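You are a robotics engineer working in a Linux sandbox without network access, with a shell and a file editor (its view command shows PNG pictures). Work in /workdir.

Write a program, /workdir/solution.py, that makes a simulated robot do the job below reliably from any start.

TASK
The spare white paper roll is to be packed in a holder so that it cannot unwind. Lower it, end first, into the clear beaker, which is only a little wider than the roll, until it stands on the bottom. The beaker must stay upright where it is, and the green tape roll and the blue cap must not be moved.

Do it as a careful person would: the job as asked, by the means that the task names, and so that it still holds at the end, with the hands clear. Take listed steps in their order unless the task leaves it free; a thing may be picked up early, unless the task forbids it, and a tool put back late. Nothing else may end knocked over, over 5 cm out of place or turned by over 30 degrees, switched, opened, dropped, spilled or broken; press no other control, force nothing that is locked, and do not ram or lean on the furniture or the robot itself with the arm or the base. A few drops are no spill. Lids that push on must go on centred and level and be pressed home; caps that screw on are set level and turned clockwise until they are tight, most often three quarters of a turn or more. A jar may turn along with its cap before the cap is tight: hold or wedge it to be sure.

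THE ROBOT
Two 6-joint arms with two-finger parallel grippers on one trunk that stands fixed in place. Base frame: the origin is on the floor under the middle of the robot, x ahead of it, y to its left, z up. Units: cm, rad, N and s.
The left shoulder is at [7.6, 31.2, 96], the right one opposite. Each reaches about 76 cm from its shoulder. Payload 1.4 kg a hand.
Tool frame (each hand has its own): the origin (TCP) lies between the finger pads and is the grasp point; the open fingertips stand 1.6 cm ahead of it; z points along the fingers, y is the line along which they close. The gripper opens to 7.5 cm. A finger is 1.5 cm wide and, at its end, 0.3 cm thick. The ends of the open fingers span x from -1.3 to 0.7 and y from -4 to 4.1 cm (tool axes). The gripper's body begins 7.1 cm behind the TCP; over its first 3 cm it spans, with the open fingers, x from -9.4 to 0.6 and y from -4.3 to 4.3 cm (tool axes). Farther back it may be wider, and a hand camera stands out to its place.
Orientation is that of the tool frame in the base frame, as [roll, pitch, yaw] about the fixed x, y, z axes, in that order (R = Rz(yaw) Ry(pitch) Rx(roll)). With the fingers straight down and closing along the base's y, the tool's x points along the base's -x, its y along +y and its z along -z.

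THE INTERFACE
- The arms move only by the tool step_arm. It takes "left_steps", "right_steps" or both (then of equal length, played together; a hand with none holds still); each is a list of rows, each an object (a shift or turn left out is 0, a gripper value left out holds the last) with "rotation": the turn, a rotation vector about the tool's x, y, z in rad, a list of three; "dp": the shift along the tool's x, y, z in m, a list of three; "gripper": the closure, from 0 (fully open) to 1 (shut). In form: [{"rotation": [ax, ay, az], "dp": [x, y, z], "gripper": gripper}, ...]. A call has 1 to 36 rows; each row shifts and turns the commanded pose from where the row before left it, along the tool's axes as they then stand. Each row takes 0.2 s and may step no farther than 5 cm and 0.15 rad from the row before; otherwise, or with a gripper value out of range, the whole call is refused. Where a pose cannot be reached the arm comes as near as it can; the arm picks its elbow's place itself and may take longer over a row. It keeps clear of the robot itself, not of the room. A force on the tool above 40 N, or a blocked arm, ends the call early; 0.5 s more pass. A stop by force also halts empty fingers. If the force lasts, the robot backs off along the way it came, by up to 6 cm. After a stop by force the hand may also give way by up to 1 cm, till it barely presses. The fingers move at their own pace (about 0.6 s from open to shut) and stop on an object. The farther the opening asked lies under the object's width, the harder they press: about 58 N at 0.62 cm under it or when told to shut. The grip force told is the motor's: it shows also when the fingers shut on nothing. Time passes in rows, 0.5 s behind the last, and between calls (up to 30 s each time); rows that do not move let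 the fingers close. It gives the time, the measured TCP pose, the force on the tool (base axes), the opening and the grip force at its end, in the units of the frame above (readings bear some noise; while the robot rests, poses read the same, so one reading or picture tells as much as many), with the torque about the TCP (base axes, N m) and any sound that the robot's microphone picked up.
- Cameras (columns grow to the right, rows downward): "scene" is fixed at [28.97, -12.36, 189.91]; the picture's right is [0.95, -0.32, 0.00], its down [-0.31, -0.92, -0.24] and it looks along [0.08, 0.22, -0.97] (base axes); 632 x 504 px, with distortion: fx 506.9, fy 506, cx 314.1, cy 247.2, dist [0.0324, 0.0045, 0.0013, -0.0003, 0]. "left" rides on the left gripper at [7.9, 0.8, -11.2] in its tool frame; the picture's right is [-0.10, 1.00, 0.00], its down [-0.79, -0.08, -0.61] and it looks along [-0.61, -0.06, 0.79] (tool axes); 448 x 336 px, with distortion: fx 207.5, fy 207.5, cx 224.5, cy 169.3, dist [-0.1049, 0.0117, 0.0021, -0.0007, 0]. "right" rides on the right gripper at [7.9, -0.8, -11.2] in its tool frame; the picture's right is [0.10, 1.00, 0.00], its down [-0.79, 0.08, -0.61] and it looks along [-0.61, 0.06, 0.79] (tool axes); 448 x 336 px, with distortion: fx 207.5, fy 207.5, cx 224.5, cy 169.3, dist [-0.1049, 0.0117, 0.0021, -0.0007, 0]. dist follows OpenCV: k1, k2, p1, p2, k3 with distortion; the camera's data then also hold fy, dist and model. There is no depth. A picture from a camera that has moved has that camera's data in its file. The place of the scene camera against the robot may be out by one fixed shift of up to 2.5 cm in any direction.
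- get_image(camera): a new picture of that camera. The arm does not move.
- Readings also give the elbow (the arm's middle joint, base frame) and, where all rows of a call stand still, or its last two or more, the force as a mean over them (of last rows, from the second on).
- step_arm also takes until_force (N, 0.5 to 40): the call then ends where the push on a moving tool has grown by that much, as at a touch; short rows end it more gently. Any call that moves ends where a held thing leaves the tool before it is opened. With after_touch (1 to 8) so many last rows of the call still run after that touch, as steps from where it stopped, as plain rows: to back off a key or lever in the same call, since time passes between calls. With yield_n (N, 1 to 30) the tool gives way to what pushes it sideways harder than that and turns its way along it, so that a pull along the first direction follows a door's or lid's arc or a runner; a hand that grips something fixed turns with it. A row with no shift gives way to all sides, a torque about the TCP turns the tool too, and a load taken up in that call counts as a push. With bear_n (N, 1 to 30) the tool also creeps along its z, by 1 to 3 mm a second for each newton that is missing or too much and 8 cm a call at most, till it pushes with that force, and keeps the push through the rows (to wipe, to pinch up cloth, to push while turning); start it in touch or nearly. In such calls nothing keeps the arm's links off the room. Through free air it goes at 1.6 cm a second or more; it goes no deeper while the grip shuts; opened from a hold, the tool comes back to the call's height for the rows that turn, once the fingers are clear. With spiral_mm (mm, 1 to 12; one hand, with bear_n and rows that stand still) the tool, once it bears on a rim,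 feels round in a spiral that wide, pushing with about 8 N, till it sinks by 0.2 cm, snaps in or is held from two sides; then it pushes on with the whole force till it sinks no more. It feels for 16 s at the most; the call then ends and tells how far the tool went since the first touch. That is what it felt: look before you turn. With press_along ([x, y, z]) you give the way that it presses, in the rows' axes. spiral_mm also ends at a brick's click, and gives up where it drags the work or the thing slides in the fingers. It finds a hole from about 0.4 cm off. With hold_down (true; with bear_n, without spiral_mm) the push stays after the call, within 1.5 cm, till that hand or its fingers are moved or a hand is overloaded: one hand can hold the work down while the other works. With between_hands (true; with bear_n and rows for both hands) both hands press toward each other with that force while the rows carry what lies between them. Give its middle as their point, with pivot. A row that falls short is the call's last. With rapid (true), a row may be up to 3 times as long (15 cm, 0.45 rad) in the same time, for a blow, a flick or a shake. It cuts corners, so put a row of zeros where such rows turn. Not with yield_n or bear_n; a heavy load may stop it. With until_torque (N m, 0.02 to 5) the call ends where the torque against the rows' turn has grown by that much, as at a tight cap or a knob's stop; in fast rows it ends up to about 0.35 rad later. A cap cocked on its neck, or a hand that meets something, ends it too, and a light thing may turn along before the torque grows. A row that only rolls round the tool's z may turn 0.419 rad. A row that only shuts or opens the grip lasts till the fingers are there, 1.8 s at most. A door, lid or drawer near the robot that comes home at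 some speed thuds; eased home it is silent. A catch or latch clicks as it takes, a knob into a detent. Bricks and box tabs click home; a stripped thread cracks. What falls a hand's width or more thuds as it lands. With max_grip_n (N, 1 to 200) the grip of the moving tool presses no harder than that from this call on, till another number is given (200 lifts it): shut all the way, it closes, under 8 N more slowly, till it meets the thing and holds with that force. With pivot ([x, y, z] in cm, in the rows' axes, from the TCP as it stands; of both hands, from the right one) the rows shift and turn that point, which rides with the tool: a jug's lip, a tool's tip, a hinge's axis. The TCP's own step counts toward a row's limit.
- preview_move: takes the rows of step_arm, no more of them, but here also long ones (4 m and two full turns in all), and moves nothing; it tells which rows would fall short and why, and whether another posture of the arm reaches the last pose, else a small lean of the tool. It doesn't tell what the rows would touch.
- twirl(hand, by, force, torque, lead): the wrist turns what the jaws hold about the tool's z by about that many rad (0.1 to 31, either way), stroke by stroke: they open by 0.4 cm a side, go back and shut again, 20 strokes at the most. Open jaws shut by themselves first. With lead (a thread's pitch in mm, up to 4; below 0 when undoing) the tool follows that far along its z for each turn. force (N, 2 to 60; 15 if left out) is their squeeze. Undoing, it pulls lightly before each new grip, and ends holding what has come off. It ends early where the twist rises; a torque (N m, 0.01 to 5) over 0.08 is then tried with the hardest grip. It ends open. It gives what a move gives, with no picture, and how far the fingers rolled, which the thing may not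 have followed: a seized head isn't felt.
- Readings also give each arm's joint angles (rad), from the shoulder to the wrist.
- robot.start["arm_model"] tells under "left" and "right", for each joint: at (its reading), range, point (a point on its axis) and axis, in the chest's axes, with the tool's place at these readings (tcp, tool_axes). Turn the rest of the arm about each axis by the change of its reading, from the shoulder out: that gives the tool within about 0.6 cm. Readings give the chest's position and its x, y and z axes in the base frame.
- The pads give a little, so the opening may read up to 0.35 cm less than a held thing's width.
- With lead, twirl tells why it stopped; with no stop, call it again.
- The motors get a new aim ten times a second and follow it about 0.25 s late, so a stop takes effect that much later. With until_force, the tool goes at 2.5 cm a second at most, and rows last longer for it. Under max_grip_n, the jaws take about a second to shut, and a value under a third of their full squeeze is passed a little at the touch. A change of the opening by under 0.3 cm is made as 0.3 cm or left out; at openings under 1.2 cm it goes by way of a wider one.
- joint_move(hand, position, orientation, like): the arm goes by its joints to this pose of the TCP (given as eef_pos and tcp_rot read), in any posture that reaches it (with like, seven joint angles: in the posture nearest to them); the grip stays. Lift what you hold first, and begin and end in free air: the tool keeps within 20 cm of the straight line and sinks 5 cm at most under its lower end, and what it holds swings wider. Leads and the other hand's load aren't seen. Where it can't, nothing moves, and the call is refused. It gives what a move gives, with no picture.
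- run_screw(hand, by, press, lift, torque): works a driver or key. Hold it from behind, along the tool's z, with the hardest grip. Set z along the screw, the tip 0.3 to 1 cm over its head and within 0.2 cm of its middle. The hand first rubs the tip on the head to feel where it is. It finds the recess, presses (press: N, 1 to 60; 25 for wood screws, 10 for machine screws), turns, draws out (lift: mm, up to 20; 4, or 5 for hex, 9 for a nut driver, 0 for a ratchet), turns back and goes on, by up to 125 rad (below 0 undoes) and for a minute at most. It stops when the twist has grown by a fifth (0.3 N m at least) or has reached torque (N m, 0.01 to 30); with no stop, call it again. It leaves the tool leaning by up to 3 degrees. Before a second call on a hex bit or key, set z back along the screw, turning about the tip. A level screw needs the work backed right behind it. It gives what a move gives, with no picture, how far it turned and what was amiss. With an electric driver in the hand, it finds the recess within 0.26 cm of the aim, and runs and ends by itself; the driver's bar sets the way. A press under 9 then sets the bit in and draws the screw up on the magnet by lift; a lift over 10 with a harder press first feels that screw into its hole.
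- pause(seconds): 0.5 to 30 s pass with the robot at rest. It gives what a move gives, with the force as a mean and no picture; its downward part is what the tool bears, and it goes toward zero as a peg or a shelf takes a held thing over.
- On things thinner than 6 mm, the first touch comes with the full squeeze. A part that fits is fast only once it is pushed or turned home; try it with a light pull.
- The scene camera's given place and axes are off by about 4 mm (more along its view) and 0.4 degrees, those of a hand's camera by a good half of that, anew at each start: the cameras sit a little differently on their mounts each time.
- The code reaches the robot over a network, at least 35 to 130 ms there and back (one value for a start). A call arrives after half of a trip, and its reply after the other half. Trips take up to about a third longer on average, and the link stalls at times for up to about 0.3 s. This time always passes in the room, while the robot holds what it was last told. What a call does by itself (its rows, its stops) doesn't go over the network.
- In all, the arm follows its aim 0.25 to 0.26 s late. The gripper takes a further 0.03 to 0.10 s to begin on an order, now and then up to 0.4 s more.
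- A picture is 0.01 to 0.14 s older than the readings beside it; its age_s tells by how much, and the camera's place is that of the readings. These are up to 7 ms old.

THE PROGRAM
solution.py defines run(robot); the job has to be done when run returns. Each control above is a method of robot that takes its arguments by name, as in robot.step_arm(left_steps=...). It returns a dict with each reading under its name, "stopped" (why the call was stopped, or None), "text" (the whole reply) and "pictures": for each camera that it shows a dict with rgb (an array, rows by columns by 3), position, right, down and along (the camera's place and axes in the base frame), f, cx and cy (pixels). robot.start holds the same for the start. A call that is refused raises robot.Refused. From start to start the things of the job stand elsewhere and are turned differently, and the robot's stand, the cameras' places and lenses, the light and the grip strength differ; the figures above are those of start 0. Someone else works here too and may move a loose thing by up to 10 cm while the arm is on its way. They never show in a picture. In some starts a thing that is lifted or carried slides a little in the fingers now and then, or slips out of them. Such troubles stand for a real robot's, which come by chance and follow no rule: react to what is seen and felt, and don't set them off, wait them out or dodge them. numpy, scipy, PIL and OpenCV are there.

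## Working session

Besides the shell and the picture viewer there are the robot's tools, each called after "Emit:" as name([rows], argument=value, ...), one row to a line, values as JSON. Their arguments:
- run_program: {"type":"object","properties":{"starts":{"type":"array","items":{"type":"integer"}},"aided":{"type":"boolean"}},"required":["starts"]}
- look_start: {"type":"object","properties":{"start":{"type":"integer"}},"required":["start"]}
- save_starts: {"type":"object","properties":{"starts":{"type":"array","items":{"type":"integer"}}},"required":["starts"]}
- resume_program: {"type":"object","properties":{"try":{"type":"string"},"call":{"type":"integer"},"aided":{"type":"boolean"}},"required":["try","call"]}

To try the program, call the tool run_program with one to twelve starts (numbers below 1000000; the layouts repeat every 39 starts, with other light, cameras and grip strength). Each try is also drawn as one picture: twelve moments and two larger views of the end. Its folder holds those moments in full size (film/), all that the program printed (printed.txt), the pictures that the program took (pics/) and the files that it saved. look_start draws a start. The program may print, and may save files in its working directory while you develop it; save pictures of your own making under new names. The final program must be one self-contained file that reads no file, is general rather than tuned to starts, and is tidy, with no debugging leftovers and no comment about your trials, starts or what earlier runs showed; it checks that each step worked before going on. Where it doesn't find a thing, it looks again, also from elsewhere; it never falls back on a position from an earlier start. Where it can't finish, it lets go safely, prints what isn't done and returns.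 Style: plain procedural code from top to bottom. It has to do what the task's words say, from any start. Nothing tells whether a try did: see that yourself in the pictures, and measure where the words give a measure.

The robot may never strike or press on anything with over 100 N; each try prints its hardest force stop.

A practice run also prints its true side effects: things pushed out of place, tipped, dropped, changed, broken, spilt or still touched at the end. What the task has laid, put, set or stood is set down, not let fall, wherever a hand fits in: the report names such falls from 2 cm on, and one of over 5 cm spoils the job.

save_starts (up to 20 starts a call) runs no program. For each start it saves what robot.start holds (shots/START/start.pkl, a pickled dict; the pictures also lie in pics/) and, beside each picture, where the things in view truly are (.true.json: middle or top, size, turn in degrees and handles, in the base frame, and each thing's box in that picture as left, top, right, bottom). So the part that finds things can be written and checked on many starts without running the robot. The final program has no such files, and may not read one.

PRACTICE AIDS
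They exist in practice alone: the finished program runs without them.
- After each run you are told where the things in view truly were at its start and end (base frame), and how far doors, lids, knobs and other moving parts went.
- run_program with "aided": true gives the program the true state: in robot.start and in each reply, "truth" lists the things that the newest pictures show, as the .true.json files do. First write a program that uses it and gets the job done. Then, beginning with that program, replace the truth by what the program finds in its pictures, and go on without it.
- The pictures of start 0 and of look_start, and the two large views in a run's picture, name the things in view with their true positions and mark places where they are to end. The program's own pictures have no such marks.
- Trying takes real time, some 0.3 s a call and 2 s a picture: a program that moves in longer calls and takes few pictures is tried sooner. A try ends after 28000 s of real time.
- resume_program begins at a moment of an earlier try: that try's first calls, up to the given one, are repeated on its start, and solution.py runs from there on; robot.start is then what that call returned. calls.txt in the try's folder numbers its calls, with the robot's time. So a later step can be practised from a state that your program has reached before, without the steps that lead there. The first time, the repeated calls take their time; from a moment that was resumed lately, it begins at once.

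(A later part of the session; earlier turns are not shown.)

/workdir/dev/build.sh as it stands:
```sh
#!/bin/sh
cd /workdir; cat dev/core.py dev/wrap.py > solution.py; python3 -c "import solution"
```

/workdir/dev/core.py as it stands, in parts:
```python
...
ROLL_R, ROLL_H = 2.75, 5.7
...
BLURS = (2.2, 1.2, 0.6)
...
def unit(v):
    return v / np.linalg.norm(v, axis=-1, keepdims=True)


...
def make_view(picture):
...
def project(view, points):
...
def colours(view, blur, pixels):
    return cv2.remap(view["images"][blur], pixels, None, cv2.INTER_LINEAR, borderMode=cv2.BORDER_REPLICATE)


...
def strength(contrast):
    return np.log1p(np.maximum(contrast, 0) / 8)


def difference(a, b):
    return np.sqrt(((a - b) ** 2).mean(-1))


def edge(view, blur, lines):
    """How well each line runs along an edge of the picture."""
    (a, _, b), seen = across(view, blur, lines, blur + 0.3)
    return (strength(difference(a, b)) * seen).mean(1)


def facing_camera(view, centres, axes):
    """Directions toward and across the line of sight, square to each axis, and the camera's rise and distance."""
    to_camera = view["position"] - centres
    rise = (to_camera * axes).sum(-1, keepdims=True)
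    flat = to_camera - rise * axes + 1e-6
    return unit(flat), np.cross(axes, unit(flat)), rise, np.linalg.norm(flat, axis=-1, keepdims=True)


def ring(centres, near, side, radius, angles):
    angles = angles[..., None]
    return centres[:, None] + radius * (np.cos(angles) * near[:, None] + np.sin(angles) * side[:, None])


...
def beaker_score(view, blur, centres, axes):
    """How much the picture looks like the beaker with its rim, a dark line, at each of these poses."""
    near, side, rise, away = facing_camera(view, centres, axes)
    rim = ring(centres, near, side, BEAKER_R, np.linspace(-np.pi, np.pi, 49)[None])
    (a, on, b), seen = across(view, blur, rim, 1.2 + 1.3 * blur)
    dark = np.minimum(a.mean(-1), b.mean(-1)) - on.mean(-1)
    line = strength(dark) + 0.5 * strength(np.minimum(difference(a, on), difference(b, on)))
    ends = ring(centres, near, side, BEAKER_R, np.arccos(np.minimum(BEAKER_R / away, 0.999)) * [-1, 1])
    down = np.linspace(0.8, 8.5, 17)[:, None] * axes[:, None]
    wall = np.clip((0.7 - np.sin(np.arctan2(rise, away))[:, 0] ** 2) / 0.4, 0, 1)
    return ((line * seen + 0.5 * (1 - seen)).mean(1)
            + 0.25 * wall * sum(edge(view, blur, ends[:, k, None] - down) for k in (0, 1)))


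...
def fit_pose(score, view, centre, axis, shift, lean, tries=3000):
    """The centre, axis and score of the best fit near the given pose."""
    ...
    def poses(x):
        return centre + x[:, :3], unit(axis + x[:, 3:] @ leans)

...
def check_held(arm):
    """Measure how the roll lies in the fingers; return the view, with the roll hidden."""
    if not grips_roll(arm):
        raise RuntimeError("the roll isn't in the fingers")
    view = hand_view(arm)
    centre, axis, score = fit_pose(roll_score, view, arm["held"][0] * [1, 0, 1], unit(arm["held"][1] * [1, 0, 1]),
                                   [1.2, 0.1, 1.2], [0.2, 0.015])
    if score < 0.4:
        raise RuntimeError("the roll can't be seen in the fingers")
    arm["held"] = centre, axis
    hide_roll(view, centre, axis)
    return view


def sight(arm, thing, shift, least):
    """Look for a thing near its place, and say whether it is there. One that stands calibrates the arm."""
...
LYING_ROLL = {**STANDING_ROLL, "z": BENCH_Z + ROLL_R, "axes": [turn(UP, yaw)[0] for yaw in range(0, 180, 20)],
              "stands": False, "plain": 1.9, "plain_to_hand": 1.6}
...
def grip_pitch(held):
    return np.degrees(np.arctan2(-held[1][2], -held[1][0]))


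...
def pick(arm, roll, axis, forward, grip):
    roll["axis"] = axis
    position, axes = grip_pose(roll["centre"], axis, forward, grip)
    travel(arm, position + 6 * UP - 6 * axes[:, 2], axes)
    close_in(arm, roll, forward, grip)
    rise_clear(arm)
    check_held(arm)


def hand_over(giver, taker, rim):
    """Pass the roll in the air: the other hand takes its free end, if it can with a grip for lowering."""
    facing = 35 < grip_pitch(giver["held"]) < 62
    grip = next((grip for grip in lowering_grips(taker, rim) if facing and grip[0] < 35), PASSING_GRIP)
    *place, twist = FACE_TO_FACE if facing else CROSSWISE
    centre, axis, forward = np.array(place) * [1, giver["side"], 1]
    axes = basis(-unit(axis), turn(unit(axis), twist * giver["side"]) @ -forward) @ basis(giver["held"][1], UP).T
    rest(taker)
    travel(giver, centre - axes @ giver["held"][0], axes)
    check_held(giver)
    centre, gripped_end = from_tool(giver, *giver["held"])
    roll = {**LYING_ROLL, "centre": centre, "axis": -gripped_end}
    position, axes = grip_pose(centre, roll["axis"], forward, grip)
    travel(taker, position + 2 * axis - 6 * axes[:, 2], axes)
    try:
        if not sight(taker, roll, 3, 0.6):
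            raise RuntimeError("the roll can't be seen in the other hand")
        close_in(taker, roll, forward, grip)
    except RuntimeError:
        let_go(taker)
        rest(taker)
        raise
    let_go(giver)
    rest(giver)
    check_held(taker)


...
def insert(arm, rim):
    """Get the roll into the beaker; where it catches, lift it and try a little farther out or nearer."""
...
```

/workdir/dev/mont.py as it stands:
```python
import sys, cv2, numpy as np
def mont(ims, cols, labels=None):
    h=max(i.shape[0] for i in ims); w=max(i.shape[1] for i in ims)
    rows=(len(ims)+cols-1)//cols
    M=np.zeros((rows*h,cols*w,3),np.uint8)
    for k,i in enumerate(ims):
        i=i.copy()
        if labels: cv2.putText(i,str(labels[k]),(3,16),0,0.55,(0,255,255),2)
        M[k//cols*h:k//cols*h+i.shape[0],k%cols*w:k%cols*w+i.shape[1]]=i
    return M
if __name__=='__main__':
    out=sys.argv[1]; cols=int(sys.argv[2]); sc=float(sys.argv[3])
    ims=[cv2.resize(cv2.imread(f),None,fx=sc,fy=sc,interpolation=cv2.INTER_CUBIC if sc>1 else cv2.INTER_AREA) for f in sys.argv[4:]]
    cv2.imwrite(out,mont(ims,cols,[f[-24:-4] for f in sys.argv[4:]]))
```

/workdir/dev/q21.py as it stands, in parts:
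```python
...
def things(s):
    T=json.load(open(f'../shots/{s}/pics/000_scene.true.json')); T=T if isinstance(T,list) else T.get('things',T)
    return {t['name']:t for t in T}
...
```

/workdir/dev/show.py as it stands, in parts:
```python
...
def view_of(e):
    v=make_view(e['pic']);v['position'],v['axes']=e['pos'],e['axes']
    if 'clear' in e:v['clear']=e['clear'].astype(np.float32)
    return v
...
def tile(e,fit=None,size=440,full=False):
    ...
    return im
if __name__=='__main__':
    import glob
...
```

```bash
cd /workdir; cat > dev/q33.py <<'E'
import sys,pickle; sys.path.insert(0,'/workdir/dev')
from show import *
np.set_printoptions(precision=2,suppress=True)
R=pickle.load(open('dev/q32.pkl','rb')); print(len(R))
bad=[]
for r in R:
    d=np.linalg.norm(r['old'][0]-r['new'][0]); da=np.degrees(np.linalg.norm(r['old'][1]-r['new'][1]))
    if d>0.3 or da>4: bad.append(r); print(r['run'],r['k'],'held' if r['held'] else 'free','d %.0f diff %.2f %.0f deg  s %.2f -> %.2f'%(r['d'],d,da,r['old'][2],r['new'][2]),'from prior old %.2f new %.2f'%(np.linalg.norm(r['old'][0]-r['prior'][0]),np.linalg.norm(r['new'][0]-r['prior'][0])))
for name,f in (('held',lambda r:r['held']),('free<16',lambda r:not r['held'] and r['d']<16),('free<18.5',lambda r:not r['held'] and 16<=r['d']<18.5),('free',lambda r:not r['held'] and r['d']>=18.5)):
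    s=[r['new'][2] for r in R if f(r)]; print(name,len(s),np.percentile(s,[0,2,10,50]))
E
python3 dev/q33.py
```

```text
440
019_start53 25 held d 13 diff 0.32 11 deg  s 2.04 -> 1.57 from prior old 0.28 new 0.04
019_start53 31 held d 13 diff 0.05 5 deg  s 2.09 -> 1.57 from prior old 0.03 new 0.03
023_start44 17 free d 20 diff 0.28 6 deg  s 1.61 -> 1.50 from prior old 0.22 new 0.47
028_start65 36 held d 15 diff 0.27 6 deg  s 1.28 -> 1.16 from prior old 0.07 new 0.29
028_start65 37 held d 15 diff 0.15 6 deg  s 1.45 -> 1.40 from prior old 0.45 new 0.44
028_start65 41 held d 15 diff 0.35 13 deg  s 1.55 -> 1.32 from prior old 0.04 new 0.31
029_start59 17 free d 20 diff 0.32 5 deg  s 1.49 -> 1.41 from prior old 0.13 new 0.40
029_start59 27 held d 14 diff 0.42 4 deg  s 1.77 -> 1.31 from prior old 0.15 new 0.28
029_start70 15 held d 15 diff 0.13 16 deg  s 1.65 -> 1.42 from prior old 0.10 new 0.20
029_start72 13 held d 15 diff 0.69 13 deg  s 1.36 -> 1.39 from prior old 0.66 new 0.05
029_start72 14 held d 15 diff 1.47 24 deg  s 1.57 -> 1.29 from prior old 0.79 new 0.68
029_start72 16 held d 14 diff 0.27 6 deg  s 1.65 -> 0.83 from prior old 0.14 new 0.16
029_start72 17 held d 14 diff 0.16 6 deg  s 1.64 -> 0.80 from prior old 0.06 new 0.14
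029_start72 18 held d 14 diff 1.09 9 deg  s 1.67 -> 0.84 from prior old 0.09 new 1.09
029_start72 25 held d 15 diff 0.46 9 deg  s 1.38 -> 1.26 from prior old 0.61 new 0.15
029_start72 26 held d 14 diff 1.14 20 deg  s 1.49 -> 1.41 from prior old 0.93 new 0.46
029_start72 28 held d 15 diff 1.16 17 deg  s 1.59 -> 0.96 from prior old 0.32 new 0.97
029_start72 29 held d 15 diff 0.33 5 deg  s 1.59 -> 0.78 from prior old 0.26 new 0.09
029_start72 30 held d 15 diff 1.50 12 deg  s 1.62 -> 0.85 from prior old 0.11 new 1.46
029_start72 37 held d 15 diff 0.12 7 deg  s 1.38 -> 1.36 from prior old 0.39 new 0.35
029_start72 38 held d 15 diff 1.15 18 deg  s 1.40 -> 1.39 from prior old 0.88 new 0.28
held 197 [0.78 0.85 1.18 1.43]
free<16 78 [0.82 1.11 1.36 1.5 ]
free<18.5 71 [0.67 1.4  1.48 1.63]
free 94 [0.69 1.31 1.52 1.7 ]
```

```bash
cd /workdir; cat > dev/q34.py <<'E'
import sys,pickle; sys.path.insert(0,'/workdir/dev')
from show import *
R=pickle.load(open('dev/q32.pkl','rb'))
ims=[];lab=[]
for run,k in (('019_start53',25),('028_start65',41),('029_start70',15),('029_start59',27),('023_start44',17),('029_start59',17)):
    r=[r for r in R if r['run']==run and r['k']==k][0]; e=pickle.load(open(f'runs/{run}/log.pkl','rb'))[k]
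    for w in ('old','new'): ims.append(tile(e,r[w])); lab.append(f'{run} {k} {w} p{grip_pitch(r[w]):.0f} prior {grip_pitch(r["prior"]):.0f}')
    print(run,k,e['truth']['paper roll']['tilt'])
cv2.imwrite('dev/m.png',mont(ims,4,lab))
E
python3 dev/q34.py; grep -A8 "== lower_in" runs/029_start70/out.txt | cut -c1-200;  grep -B4 "== lower_in" runs/029_start70/out.txt | cut -c1-200
```

```text
019_start53 25 110
028_start65 41 2
029_start70 15 2
029_start59 27 166
023_start44 17 74
029_start59 17 72
== lower_in 150.5 
  fit#15 left roll s=1.65 at [ 43.48   0.36 105.25] moved [-0.04  0.01  0.09] daxis [-0.1   0.08 -0.01] err [-0.32 -0.74  0.12]
  held left [ 2.06 -0.02  2.44] pitch 50.7 depth 1.24 w 5.37 t 157.0
  settle [ 48.94  -3.89 106.91] [0.22] first [-0.21 -0.01  0.03] last [-0.21 -0.01  0.03] F [-5.   4.3 -4.5] q3 0.65 pitch 47.7
  fit#16 left roll s=1.69 at [ 48.88  -4.03 103.65] moved [ 0.05 -0.06 -0.09] daxis [ 0.1  -0.07 -0.  ] err [-0.22 -0.73 -0.08]
  held left [ 2.06 -0.02  2.57] pitch 43.8 depth 1.09 w 5.37 t 164.3
  fit#17 left beak s=2.27 at [49.16 -4.03 99.29] moved [ 0.02  0.03 -0.21] daxis [ 0.01 -0.01 -0.  ] err [-0.34 -0.76 -0.21]
     errors [-0.06 -0.05  0.04  0.98  1.03 -1.92] drift [ 0.13 -0.12  0.16] origin [-0.64 -0.69  0.  ] thing [49.14 -4.05 99.5 ]
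== descend 164.3 
  opening 6 6.0
  opening 0 5.37
  fit#14 left roll s=1.36 at [ 58.34   5.97 105.14] moved [-0.04 -0.04  0.07] daxis [-0.03  0.02 -0.01] err [-0.26 -0.63  0.11]
  held left [ 2.09 -0.05  2.53] pitch 43.5 depth 1.09 w 5.37 t 150.5
== lower_in 150.5 
```

View /workdir/dev/m.png

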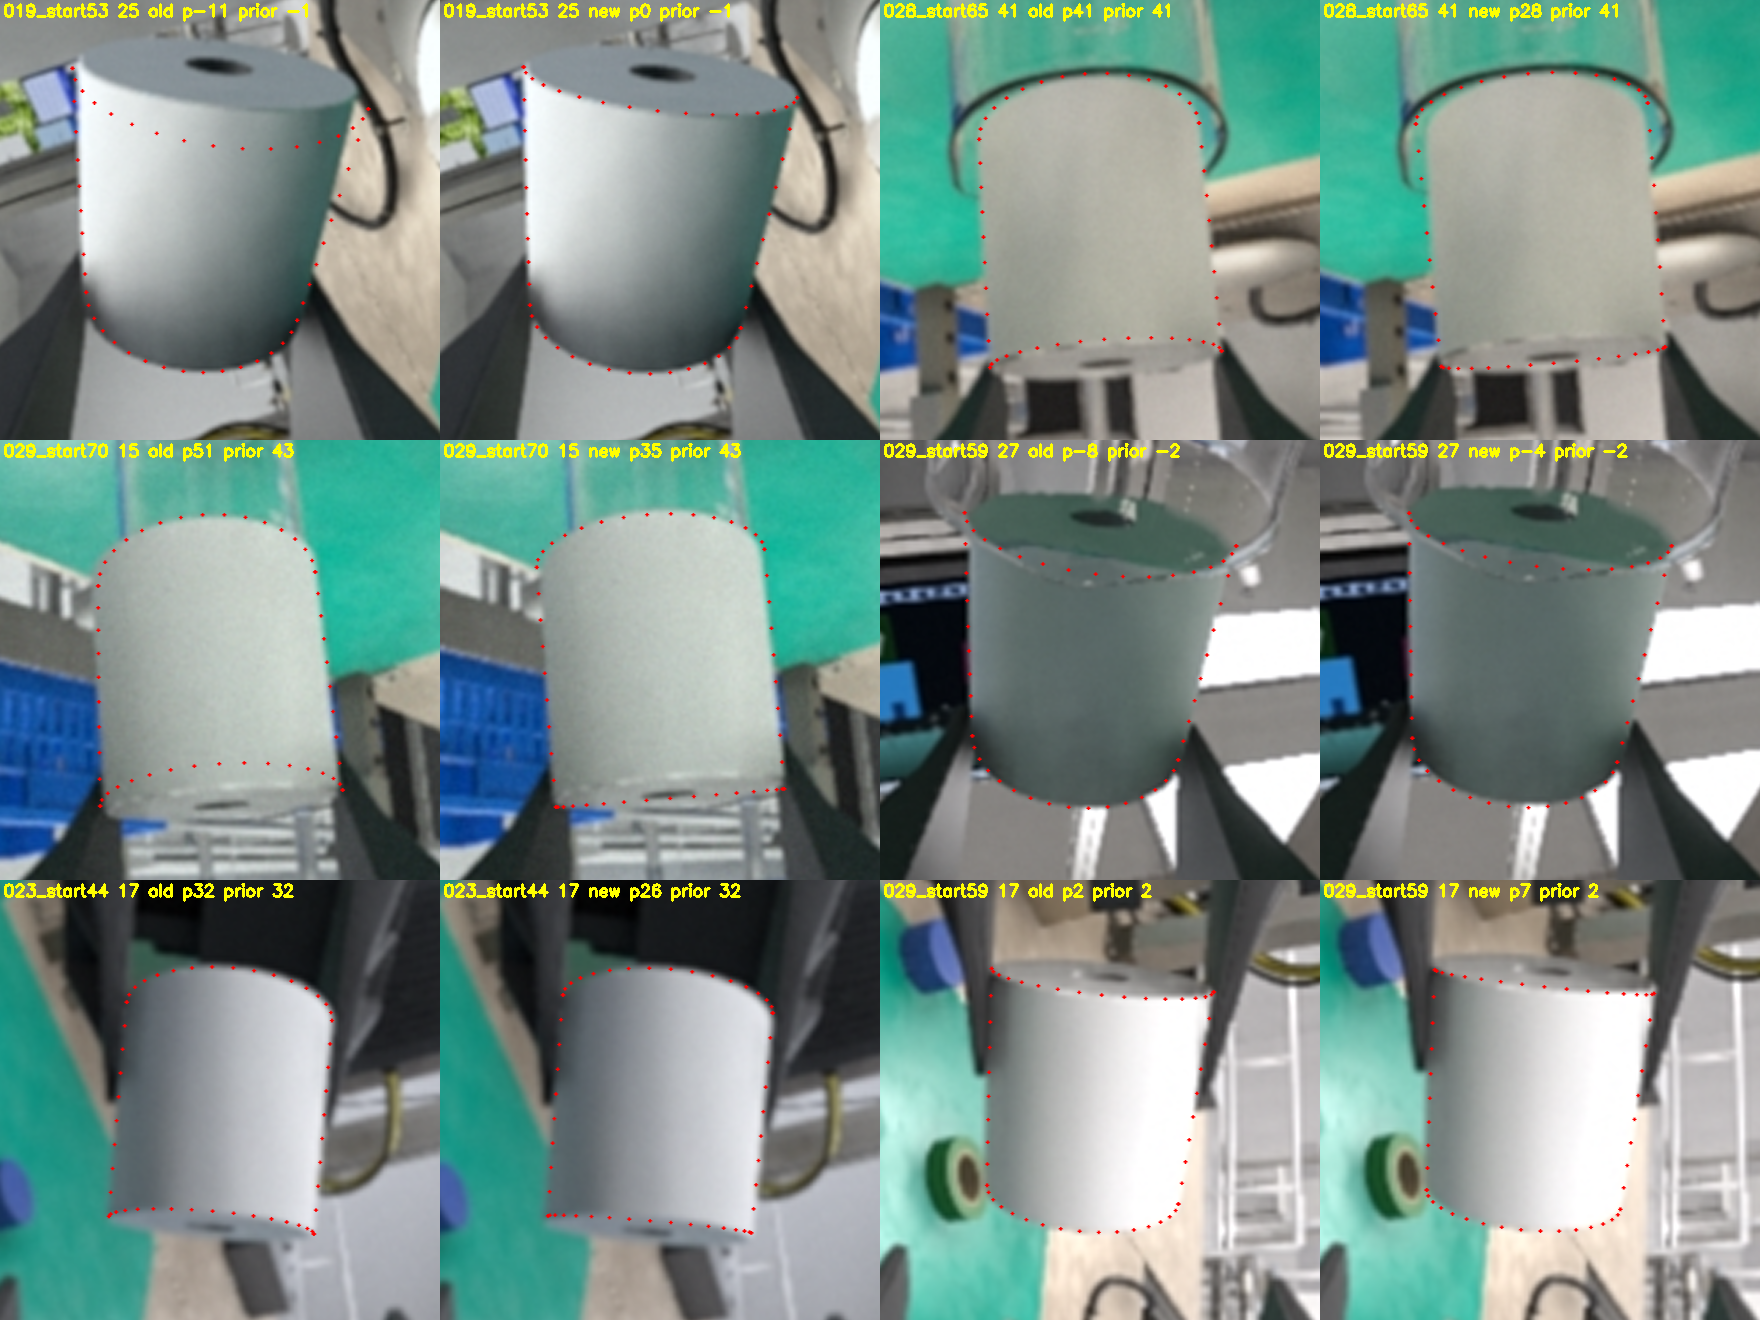

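```bash
cd /workdir; cat > dev/q35.py <<'E'
# dataset of close-up pictures of the held roll, grouped by hold
import sys,pickle,glob; sys.path.insert(0,'/workdir/dev')
from core import *
D=[]
for r in sorted(sum([glob.glob(f'/workdir/runs/{p}*/log.pkl') for p in ('018','019','023','027','028','029')],[])):
    L=pickle.load(open(r,'rb')); run=r.split('/')[-2]; holds={}; n={'left':0,'right':0}
    for k,e in enumerate(L):
        if e['kind']!='roll_score' or e.get('prior') is None or e['cam']=='scene': continue
        if np.ndim(e['prior'][2])==0: n[e['cam']]+=1; continue
        holds.setdefault((e['cam'],n[e['cam']]),[]).append((k,e))
    for key,H in holds.items():
        if len(H)<2: continue
        for k,e in H:
            D.append(dict(run=run,k=k,hold=(run,key),pic=e['pic'],pos=e['pos'],axes=e['axes'],kind='roll_score',start=H[0][1]['prior'][:2],old=e['fit'],q=e['q'],errors=e['errors'],true=e['true'],tilt=e['truth'].get('paper roll',{}).get('tilt')))
print(len(D),len({d['hold'] for d in D})); pickle.dump(D,open('/workdir/dev/held.pkl','wb'))
E
python3 dev/q35.py
cat > dev/q36.py <<'E'
import sys,pickle,glob,time; sys.path.insert(0,'/workdir/dev')
import core
from core import *
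from show import view_of
from multiprocessing import Pool
def sharp_edge(view, blur, lines, k):
    pixels = project(view, lines)
    middle, along = (pixels[:, 1:] + pixels[:, :-1]) / 2, pixels[:, 1:] - pixels[:, :-1]
    normal = along[..., ::-1] * np.float32([blur+.3, -blur-.3]) / (np.linalg.norm(along, axis=-1, keepdims=True) + 1e-6)
    c=[colours(view,blur,middle+j*normal) for j in (-3,-1,1,3)]
    s=[strength(difference(a,b)) for a,b in zip(c,c[1:])]
    return (s[1]-k*np.maximum(s[0],s[2])).mean(1)
def make(inner=.4,hw=0,plain=0,sharp=0,old=False,n=17):
    ed=(lambda v,b,l: sharp_edge(v,b,l,sharp)) if sharp else edge
    def score(view, blur, centres, axes):
        near, side, rise, away = facing_camera(view, centres, axes)
        axes = np.where(rise < 0, -axes, axes)
        top, foot = centres + axes * ROLL_H / 2, centres - axes * ROLL_H / 2
        half, t = np.arccos(np.minimum(ROLL_R / away, 0.999)), np.linspace(-1, 1, n)
        top_near, foot_near = (ring(end, near, side, ROLL_R, half * t) for end in (top, foot))
        top_far = ring(top, near, side, ROLL_R, np.pi - (np.pi - half) * t)
        s = np.linspace(0, 1, n)[:, None]
        sides = [top_near[:, k, None] * s + foot_near[:, k, None] * (1 - s) for k in (0, -1)]
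        facing = np.sin(np.arctan2(np.abs(rise) - ROLL_H / 2, away))[:, 0]
        face = np.clip(facing / 0.1, 0, 1)
        outer=np.where(facing[:,None,None]>0,top_far,top_near)
        outline = (ed(view, blur, outer) + inner*face * ed(view, blur, top_near) + ed(view, blur, foot_near) + sum(ed(view, blur, line) for line in sides)) / 4
        s = np.linspace(0.15, 0.85, 7)[:, None, None]
        grid = top_near[:, None, 3:-3:2] * s + foot_near[:, None, 3:-3:2] * (1 - s)
        c = colours(view, blur, project(view, grid.reshape(len(centres), -1, 3))).reshape(grid.shape)
        rough = strength(difference(2 * c[:, 1:-1], c[:, 2:] + c[:, :-2]) - 6).mean((1, 2))
        tint = (1 - c.min(-1) / (c.max(-1) + 10)).mean((1, 2))
        angles = np.linspace(0, 2 * np.pi, 12, endpoint=False)[None]
        paper = colours(view, blur, project(view, ring(top, near, side, 1.8, angles)))
        cor = colours(view, blur, project(view, top[:, None])).mean((1, 2))
        hole = np.clip(1 - cor / (paper.min((1,2)) + 10), 0, 0.3)
        uneven=strength(difference(paper,np.roll(paper,1,1))-4).mean(1)
        return outline + face*(hw*hole-plain*uneven) - (0.6 * rough + 2 * np.maximum(tint - 0.35, 0))
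    return score
V={'old':roll_score,'sil':make(),'sil+h':make(hw=.4,plain=.15),'sharp':make(hw=.3,plain=.1,sharp=.5),'sharp0':make(sharp=.5),'sharp8':make(hw=.2,plain=.07,sharp=.8)}
D=pickle.load(open('/workdir/dev/held.pkl','rb'))
def job(a):
    name,i=a; d=D[i]
    return fit_pose(V[name],view_of(d),*d['start'],[1.2,.1,1.2],[.25,.015])
def report(name,F,show=True):
    H={}
    for d,f in zip(D,F): H.setdefault(d['hold'],[]).append((d,f))
    dp=[];dc=[];bad=[]
    for h,l in H.items():
        for (d0,f0),(d1,f1) in zip(l,l[1:]):
            a=abs(grip_pitch(f0)-grip_pitch(f1)); foot=lambda f:f[0]-f[1]*2.85; c=np.linalg.norm(foot(f0)-foot(f1)); dp.append(a);dc.append(c)
            if a>4: bad.append(f"{d1['run'][1:3]}_{d1['run'][9:]}#{d1['k']}:{a:.0f}")
    print(name,'pitch step pct',np.percentile(dp,[50,75,90]).round(2),'foot',np.percentile(dc,[50,75,90]).round(3),'>2.5:',sum(np.array(dp)>2.5),'>4:',len(bad),'min score %.2f'%min(f[2] for f in F)); 
    if show: print('   ',*bad)
if __name__=='__main__':
    for name in sys.argv[1:]:
        with Pool(2) as p: F=p.map(job,[(name,i) for i in range(len(D))],4)
        pickle.dump(F,open(f'/workdir/dev/held_{name}.pkl','wb')); report(name,F); sys.stdout.flush()
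E
time OMP_NUM_THREADS=1 python3 dev/q36.py old sil sil+h sharp
```

```text
237 69
old pitch step pct [0.79 1.76 3.23] foot [0.064 0.129 0.317] >2.5: 27 >4: 13 min score 0.99
    18_20#35:13 19_3#30:8 19_53#25:11 19_53#29:11 19_57#23:4 29_72#13:18 29_72#14:18 29_72#17:6 29_72#25:20 29_72#26:17 29_72#28:4 29_72#37:7 29_72#38:4
sil pitch step pct [0.61 1.17 2.46] foot [0.053 0.101 0.233] >2.5: 17 >4: 5 min score 0.99
    19_3#30:12 23_44#21:4 28_68#27:4 28_68#28:4 29_72#37:6
sil+h pitch step pct [0.64 1.18 2.36] foot [0.055 0.088 0.194] >2.5: 16 >4: 5 min score 0.99
    19_3#30:12 23_44#21:5 29_72#25:6 29_72#26:7 29_72#37:7
Still running in the background as job /tmp/bash_jobs.1000/a1a898d46872 (pid 7992).
```

```bash
cd /workdir; cat /tmp/bash_jobs.1000/a1a898d46872/stdout | tail -3; time OMP_NUM_THREADS=1 python3 dev/q36.py sharp0 sharp8
```

```text
    19_3#30:12 23_44#21:5 29_72#25:6 29_72#26:7 29_72#37:7
sharp pitch step pct [0.5  1.06 2.02] foot [0.053 0.082 0.19 ] >2.5: 10 >4: 3 min score 0.58
    19_3#30:12 19_52#15:5 29_76#36:4
sharp0 pitch step pct [0.53 1.12 1.7 ] foot [0.052 0.092 0.182] >2.5: 8 >4: 3 min score 0.58
    19_3#30:12 19_52#15:5 29_76#36:4
sharp8 pitch step pct [0.62 1.16 2.45] foot [0.052 0.099 0.183] >2.5: 15 >4: 4 min score 0.33
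    19_3#30:12 19_52#15:5 27_67#32:4 28_65#37:4
real	5m31.495s
user	10m20.224s
sys	0m26.759s
```

```bash
cd /workdir; cp dev/core.py dev/core_v6.py; python3 - <<'E'
s=open('dev/core.py').read()
def rep(a,b):
    global s
    assert s.count(a)==1,(s.count(a),a)
    s=s.replace(a,b)
def repfun(name,new):
    global s
    i=s.index('def '+name+'('); j=s.index('\n\n\n',i)
    s=s[:i]+new.strip('\n')+s[j:] if new else s[:i]+s[j+3:]
repfun('across','''
def across(view, blur, lines, offsets):
    """The colours at these offsets from each piece of the lines, and whether that piece is in sight."""
    pixels = project(view, lines)
    middle, along = (pixels[:, 1:] + pixels[:, :-1]) / 2, pixels[:, 1:] - pixels[:, :-1]
    normal = along[..., ::-1] * np.float32([1, -1]) / (np.linalg.norm(along, axis=-1, keepdims=True) + 1e-6)
    seen = cv2.remap(view["clear"], middle, None, cv2.INTER_LINEAR)
    return [colours(view, blur, middle + np.float32(offset) * normal) for offset in offsets], seen
''')
repfun('edge','''
def edge(view, blur, lines):
    """How well each line runs along an edge of the picture, rather than beside one."""
    c, seen = across(view, blur, lines, np.array([-3, -1, 1, 3]) * (blur + 0.3))
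    before, on, after = (strength(difference(a, b)) for a, b in zip(c, c[1:]))
    return ((on - 0.5 * np.maximum(before, after)) * seen).mean(1)
''')
rep('across(view, blur, rim, 1.2 + 1.3 * blur)','across(view, blur, rim, np.array([-1, 0, 1]) * (1.2 + 1.3 * blur))')
repfun('roll_score','''
def nearer_end(view, centres, axes):
    """The middle of the roll's end that is nearer to the camera, and the sine of the angle at which that is seen."""
    _, _, rise, away = facing_camera(view, centres, axes)
    return centres + np.sign(rise) * axes * ROLL_H / 2, np.sin(np.arctan2(np.abs(rise) - ROLL_H / 2, away))[:, 0]


def outline_score(view, blur, centres, axes):
    """How well the picture fits the roll's outline and its plain, pale wall at each of these poses."""
    near, side, _, away = facing_camera(view, centres, axes)
    top, facing = nearer_end(view, centres, axes)
    half, t = np.arccos(np.minimum(ROLL_R / away, 0.999)), np.linspace(-1, 1, 17)
    top_near, foot = (ring(end, near, side, ROLL_R, half * t) for end in (top, 2 * centres - top))
    top_outer = np.where(facing[:, None, None] > 0, ring(top, near, side, ROLL_R, np.pi + (np.pi - half) * t), top_near)
    s = np.linspace(0, 1, 17)[:, None]
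    sides = sum(edge(view, blur, top_near[:, k, None] * s + foot[:, k, None] * (1 - s)) for k in (0, -1))
    face, wall = np.clip(facing / 0.1, 0, 1), np.clip((1 - facing ** 2) / 0.3, 0.1, 1)
    outline = edge(view, blur, top_outer) + 0.4 * face * edge(view, blur, top_near) + edge(view, blur, foot)

    s = np.linspace(0.15, 0.85, 7)[:, None, None]
    grid = top_near[:, None, 3:-3:2] * s + foot[:, None, 3:-3:2] * (1 - s)
    c = colours(view, blur, project(view, grid.reshape(len(centres), -1, 3))).reshape(grid.shape)
    rough = strength(difference(2 * c[:, 1:-1], c[:, 2:] + c[:, :-2]) - 6).mean((1, 2))
    tint = (1 - c.min(-1) / (c.max(-1) + 10)).mean((1, 2))
    return (outline + wall * sides) / (2 + 2 * wall) - wall * (0.6 * rough + 2 * np.maximum(tint - 0.35, 0))


def roll_score(view, blur, centres, axes):
    """The same, and whether its end is white round a dark core: from afar, that tells it from other things."""
    near, side, _, _ = facing_camera(view, centres, axes)
    top, facing = nearer_end(view, centres, axes)
    angles = np.linspace(0, 2 * np.pi, 10, endpoint=False)[None]
    paper = colours(view, blur, project(view, ring(top, near, side, 1.8, angles))).min((1, 2))
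    core = colours(view, blur, project(view, top[:, None])).mean((1, 2))
    hole = np.clip(1 - core / (paper + 10), 0, 0.6) * np.clip(facing / 0.4, 0, 1)
    return outline_score(view, blur, centres, axes) + hole
''')
rep('fit_pose(roll_score, view, arm["held"][0] * [1, 0, 1], unit(arm["held"][1] * [1, 0, 1]),','fit_pose(outline_score, view, arm["held"][0] * [1, 0, 1], unit(arm["held"][1] * [1, 0, 1]),')
rep('''    roll["axis"] = axis
''','''    roll["axis"], roll["score"] = axis, outline_score
''')
rep('roll = {**LYING_ROLL, "centre": centre, "axis": -gripped_end}','roll = {**LYING_ROLL, "score": outline_score, "centre": centre, "axis": -gripped_end}')
open('dev/core.py','w').write(s)
E
cat > dev/q37.py <<'E'
# scene benchmark: true and best false scores
import sys,pickle,glob,json,importlib,time; sys.path.insert(0,'/workdir/dev')
import numpy as np
from multiprocessing import Pool
C=importlib.import_module(sys.argv[1])
def items():
    out=[]
    for s in range(0,39,2):
        T=json.load(open(f'/workdir/shots/{s}/pics/000_scene.true.json')); T=T if isinstance(T,list) else T.get('things',T)
        out.append((f's{s}',pickle.load(open(f'/workdir/shots/{s}/start.pkl','rb'))['pictures']['scene'],{t['name']:t for t in T}))
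    for r in sorted(sum([glob.glob(f'/workdir/runs/{p}*/log.pkl') for p in ('019','023','027','028','029')],[])):
        S=[e for e in pickle.load(open(r,'rb')) if e['kind']=='scene' and 'paper roll' in e['truth']]
        ly=[e for e in S if 60<e['truth']['paper roll']['tilt']<120 and e['truth']['paper roll']['centre'][2]<94]
        for e in S[:1]+ly[:1]: out.append((r.split('/')[-2],e['pic'],e['truth']))
    return out
def scan(kind,view,true):
    x,y=np.meshgrid(*(np.arange(a,b,kind['step']) for a,b in C.BENCH))
    spots=np.stack([x,y,np.full(x.shape,kind['z'])],-1)[np.hypot(x-6,np.abs(y)-30)<82]
    parts=np.array_split(spots,len(spots)//2000+1)
    s=np.array([np.concatenate([kind['score'](view,C.BLURS[1],p,np.tile(a,(len(p),1))) for p in parts]) for a in kind['axes']])
    t=f=-9;rank=-1
    for n in range(4):
        k,i=np.unravel_index(s.argmax(),s.shape); s[:,np.linalg.norm(spots-spots[i],axis=1)<4]=-np.inf
        r=C.fit_pose(kind['score'],view,spots[i],kind['axes'][k],[.81,.81,.01],[.0005,.0005+.3*(len(kind['axes'])>1)],1000)
        if np.linalg.norm((r[0]-true)[:2])<3.2:
            if r[2]>t: t,rank=r[2],n
        else: f=max(f,r[2])
    return round(float(t),2),round(float(f),2),rank
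def job(it):
    n,pic,T=it; v=C.make_view(pic); r=T['paper roll']; lying=60<r['tilt']<120
    t0=time.time()
    o=dict(n=n,lying=lying,beaker=scan(C.BEAKER,v,np.array(T['lab beaker']['centre'])),stand=scan(C.STANDING_ROLL,v,np.array(r['centre'])))
    if lying: o['lie']=scan(C.LYING_ROLL,v,np.array(r['centre']))
    o['t']=time.time()-t0
    return o
if __name__=='__main__':
    with Pool(2) as p: R=p.map(job,items(),1)
    for k,f in (('beaker',lambda o:1),('stand',lambda o:not o['lying'])):
        a=np.array([o[k] for o in R if f(o)]); print(k,len(a),'true',np.sort(a[:,0])[:6],np.median(a[:,0]),'false',np.sort(a[:,1])[::-1][:6],'margin',np.sort(a[:,0]-a[:,1])[:5].round(2),'ranks',np.bincount(a[:,2].astype(int)+1))
    for o in R:
        if o['lying']: print(o)
    print('time',np.median([o['t'] for o in R]))
E
OMP_NUM_THREADS=1 python3 dev/q37.py core_v6;  OMP_NUM_THREADS=1 python3 dev/q37.py core
```

```text
beaker 63 true [1.07 1.17 1.17 1.21 1.24 1.26] 1.61 false [1.15 1.15 1.   0.99 0.98 0.98] margin [0.31 0.32 0.35 0.37 0.37] ranks [ 0 59  2  1  1]
stand 62 true [2.87 2.87 2.95 2.99 3.03 3.04] 3.19 false [2.07 2.07 1.97 1.87 1.79 1.78] margin [1.22 1.22 1.26 1.32 1.34] ranks [ 0 62]
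{'n': '023_start3', 'lying': True, 'beaker': (1.41, 0.79, 0), 'stand': (1.49, 1.42, 0), 'lie': (2.45, 1.54, 0), 't': 15.566572666168213}
time 6.430758237838745
beaker 63 true [1.07 1.17 1.17 1.21 1.24 1.26] 1.61 false [1.15 1.15 1.   0.99 0.98 0.98] margin [0.31 0.32 0.37 0.37 0.4 ] ranks [ 0 59  2  1  1]
stand 62 true [2.02 2.02 2.11 2.15 2.2  2.22] 2.44 false [1.35 1.35 1.31 1.21 1.21 1.2 ] margin [0.94 1.16 1.25 1.26 1.26] ranks [ 0 62]
{'n': '023_start3', 'lying': True, 'beaker': (1.41, 0.79, 0), 'stand': (0.73, 0.67, 0), 'lie': (1.65, 0.87, 0), 't': 18.35713839530945}
time 7.896497488021851
```

```bash
cd /workdir; cat > dev/q38.py <<'E'
# hand-view benchmark: scores at the true place and at empty places
import sys,pickle,glob,time; sys.path.insert(0,'/workdir/dev')
from core import *
from show import view_of
from multiprocessing import Pool
np.set_printoptions(precision=2,suppress=True,linewidth=200)
def job(r):
    L=pickle.load(open(r,'rb')); out=[]; rng=np.random.default_rng(0)
    for k,e in enumerate(L):
        if e.get('prior') is None or e['cam']=='scene' or e['kind']=='none': continue
        c,a,shift,lean=e['prior']
        if np.ndim(shift): continue
        roll=e['kind']=='roll_score'; lying=roll and 60<e['truth'].get('paper roll',{}).get('tilt',0)<120
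        if roll: cat={5:'rsurvey',2.5:'rsurvey',3:'taker',1.5:'rpacked'}.get(shift,'close%.1f'%shift)+('L' if lying else '')
        else: cat={5:'bsurvey',2.5:'bsurvey',1.2:'bflat',1.5:'bpacked',.9:'hover'}[shift]
        if cat.startswith(('close','rsurvey','bsurvey')) and not (lying and cat[0]=='r') and rng.random()<.6: continue
        sc=beaker_score if not roll else roll_score if cat[0]=='r' else outline_score
        v=view_of(e); f=fit_pose(sc,v,c,a,shift,lean,int(2000*(1+shift)))
        fs=np.nan
        if cat.endswith(('survey','surveyL')) and shift==5:
            d=np.cross(a if not lying else e['axes'][1],c-e['pos']); d=unit(d)*np.sign((e['axes'][2]-unit(c-e['pos']))@d)
            fs=max(fit_pose(sc,v,c+13*w,a,shift,lean,6000)[2] for w in (d,unit(np.cross(d,a))*np.sign(np.cross(d,a)@(c-e['pos']))))
        out.append((cat,r.split('/')[-2],k,e['fit'][2],f[2],fs,np.linalg.norm(f[0]-e['fit'][0]),np.degrees(np.linalg.norm(f[1]-e['fit'][1])),e['held'] and grip_pitch(e['held'])))
    return out
if __name__=='__main__':
    R=sorted(sum([glob.glob(f'/workdir/runs/{p}*/log.pkl') for p in sys.argv[1:]],[]))
    with Pool(2) as p: res=sum(p.map(job,R,1),[])
    pickle.dump(res,open('/workdir/dev/q38.pkl','wb'))
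    for cat in sorted({r[0] for r in res}):
        a=np.array([r[3:8] for r in res if r[0]==cat],float); fs=a[:,2][~np.isnan(a[:,2])]
        print(cat,len(a),'old',np.sort(a[:,0])[:2],'new',np.sort(a[:,1])[:5],'med %.2f'%np.median(a[:,1]),'false',np.sort(fs)[::-1][:4],'diff',np.sort(a[:,3])[::-1][:3],np.sort(a[:,4])[::-1][:3])
    print(sorted((round(r[8]),round(r[4],2)) for r in res if r[0]=='hover'))
E
time OMP_NUM_THREADS=1 python3 dev/q38.py 023 029 018
```

```text
bflat 5 old [2.36 2.5 ] new [2.15 2.27 2.33 2.35 2.44] med 2.33 false [] diff [0.22 0.09 0.06] [0.67 0.34 0.2 ]
bpacked 22 old [1.89 2.13] new [1.77 2.08 2.11 2.12 2.16] med 2.33 false [] diff [0.14 0.13 0.09] [1.12 0.52 0.39]
bsurvey 55 old [1.6 1.8] new [1.49 1.8  1.81 1.91 1.98] med 2.34 false [1.85 1.85 1.83 1.83] diff [0.3  0.24 0.24] [3.13 1.78 1.27]
close0.7 7 old [1.48 1.5 ] new [0.93 0.96 1.05 1.09 1.09] med 1.09 false [] diff [0.05 0.05 0.05] [0.43 0.42 0.27]
close0.7L 4 old [1.48 1.73] new [0.92 1.14 1.21 1.46] med 1.17 false [] diff [0.03 0.02 0.02] [0.55 0.43 0.3 ]
close1.1 27 old [1.35 1.55] new [0.77 0.95 0.99 0.99 1.05] med 1.24 false [] diff [0.08 0.07 0.07] [0.82 0.82 0.78]
close1.1L 11 old [1.41 1.45] new [0.82 0.9  1.01 1.02 1.16] med 1.17 false [] diff [0.14 0.09 0.09] [2.03 1.34 0.93]
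close1.6 27 old [1.44 1.62] new [0.85 0.98 1.01 1.02 1.11] med 1.30 false [] diff [0.11 0.11 0.09] [1.43 1.4  1.21]
close1.6L 12 old [1.26 1.43] new [0.21 0.95 0.95 1.05 1.05] med 1.18 false [] diff [0.17 0.08 0.08] [2.86 1.46 1.35]
hover 24 old [0.63 0.73] new [0.6  0.72 0.8  0.85 0.95] med 1.55 false [] diff [0.49 0.33 0.27] [1.27 0.99 0.46]
rpacked 22 old [1.95 2.  ] new [1.14 1.19 1.31 1.33 1.35] med 1.44 false [] diff [0.88 0.75 0.6 ] [4.46 1.38 1.31]
rsurvey 13 old [2.18 2.5 ] new [1.44 1.73 1.75 1.83 1.89] med 1.94 false [0.51 0.33 0.29 0.26] diff [0.15 0.14 0.1 ] [0.99 0.56 0.41]
rsurveyL 2 old [2.19 2.48] new [1.72 1.95] med 1.84 false [1.57] diff [0.13 0.02] [0.89 0.46]
taker 5 old [1.48 1.57] new [0.89 0.96 0.96 1.25 1.35] med 0.96 false [] diff [0.19 0.13 0.04] [2.23 0.78 0.6 ]
takerL 14 old [1.54 1.59] new [0.41 0.97 1.01 1.12 1.14] med 1.18 false [] diff [0.16 0.12 0.05] [1.84 1.84 1.7 ]
[(-2, np.float64(0.6)), (-1, np.float64(0.95)), (0, np.float64(0.72)), (1, np.float64(0.8)), (1, np.float64(0.85)), (8, np.float64(1.14)), (11, np.float64(0.98)), (11, np.float64(0.99)), (13, np.float64(1.16)), (24, np.float64(1.52)), (25, np.float64(1.26)), (26, np.float64(1.87)), (27, np.float64(1.41)), (28, np.float64(1.67)), (31, np.float64(1.57)), (32, np.float64(1.7)), (33, np.float64(1.62)), (43, np.float64(1.64)), (44, np.float64(1.8)), (44, np.float64(2.05)), (44, np.float64(2.08)), (56, np.float64(1.9)), (58, np.float64(1.91)), (63, np.float64(1.91))]
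real	3m50.840s
user	7m21.900s
sys	0m8.578s
```

```bash
cd /workdir; cat > dev/q39.py <<'E'
import sys,pickle; sys.path.insert(0,'/workdir/dev')
from show import *
R=pickle.load(open('dev/q38.pkl','rb'))
sel=sorted([r for r in R if r[0] in('takerL','close1.6L')],key=lambda r:r[4])[:2]+sorted([r for r in R if r[0]=='rpacked'],key=lambda r:-r[6])[:3]+sorted([r for r in R if r[0]=='bsurvey'],key=lambda r:r[4])[:1]
ims=[];lab=[]
for r in sel:
    e=pickle.load(open(f'runs/{r[1]}/log.pkl','rb'))[r[2]]; c,a,shift,lean=e['prior']
    f=fit_pose(beaker_score if r[0][0]=='b' else roll_score if r[0][0]=='r' else outline_score,view_of(e),c,a,shift,lean,int(2000*(1+shift)))
    ims.append(tile(e,f)); lab.append(f'{r[0]} {r[1]} {r[2]} {f[2]:.2f}'); print(r[:5],'sunk err old %.2f new %.2f'%((e['fit'][0]-c)@a,(f[0]-c)@a))
for run,k in (('019_start3',30),('019_start52',15)):
    D=pickle.load(open('dev/held.pkl','rb')); F=pickle.load(open('dev/held_sharp0.pkl','rb')); i=[i for i,d in enumerate(D) if d['run']==run and d['k']==k][0]
    ims.append(tile(D[i],F[i])); lab.append(f'{run} {k} p{grip_pitch(F[i]):.0f} before {grip_pitch(F[i-1]):.0f}')
cv2.imwrite('dev/m.png',mont(ims,4,lab))
E
python3 dev/q39.py
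```

```text
('close1.6L', '023_start3', 33, np.float64(1.2571966863542665), np.float64(0.21205017103232582)) sunk err old 0.08 new 0.06
('takerL', '023_start3', 32, np.float64(1.679613731465142), np.float64(0.41235959739919775)) sunk err old -0.62 new -0.63
('rpacked', '023_start20', 28, np.float64(1.946506033730689), np.float64(1.1417834366835018)) sunk err old 0.53 new 0.17
('rpacked', '018_start14', 28, np.float64(2.1434162907359977), np.float64(1.3477571866057618)) sunk err old -0.24 new -0.65
('rpacked', '029_start78', 18, np.float64(2.177883758173288), np.float64(1.446321563630499)) sunk err old 0.15 new -0.22
('bsurvey', '029_start80', 13, np.float64(1.6011737634315033), np.float64(1.486213511125859)) sunk err old 0.71 new 0.72
```

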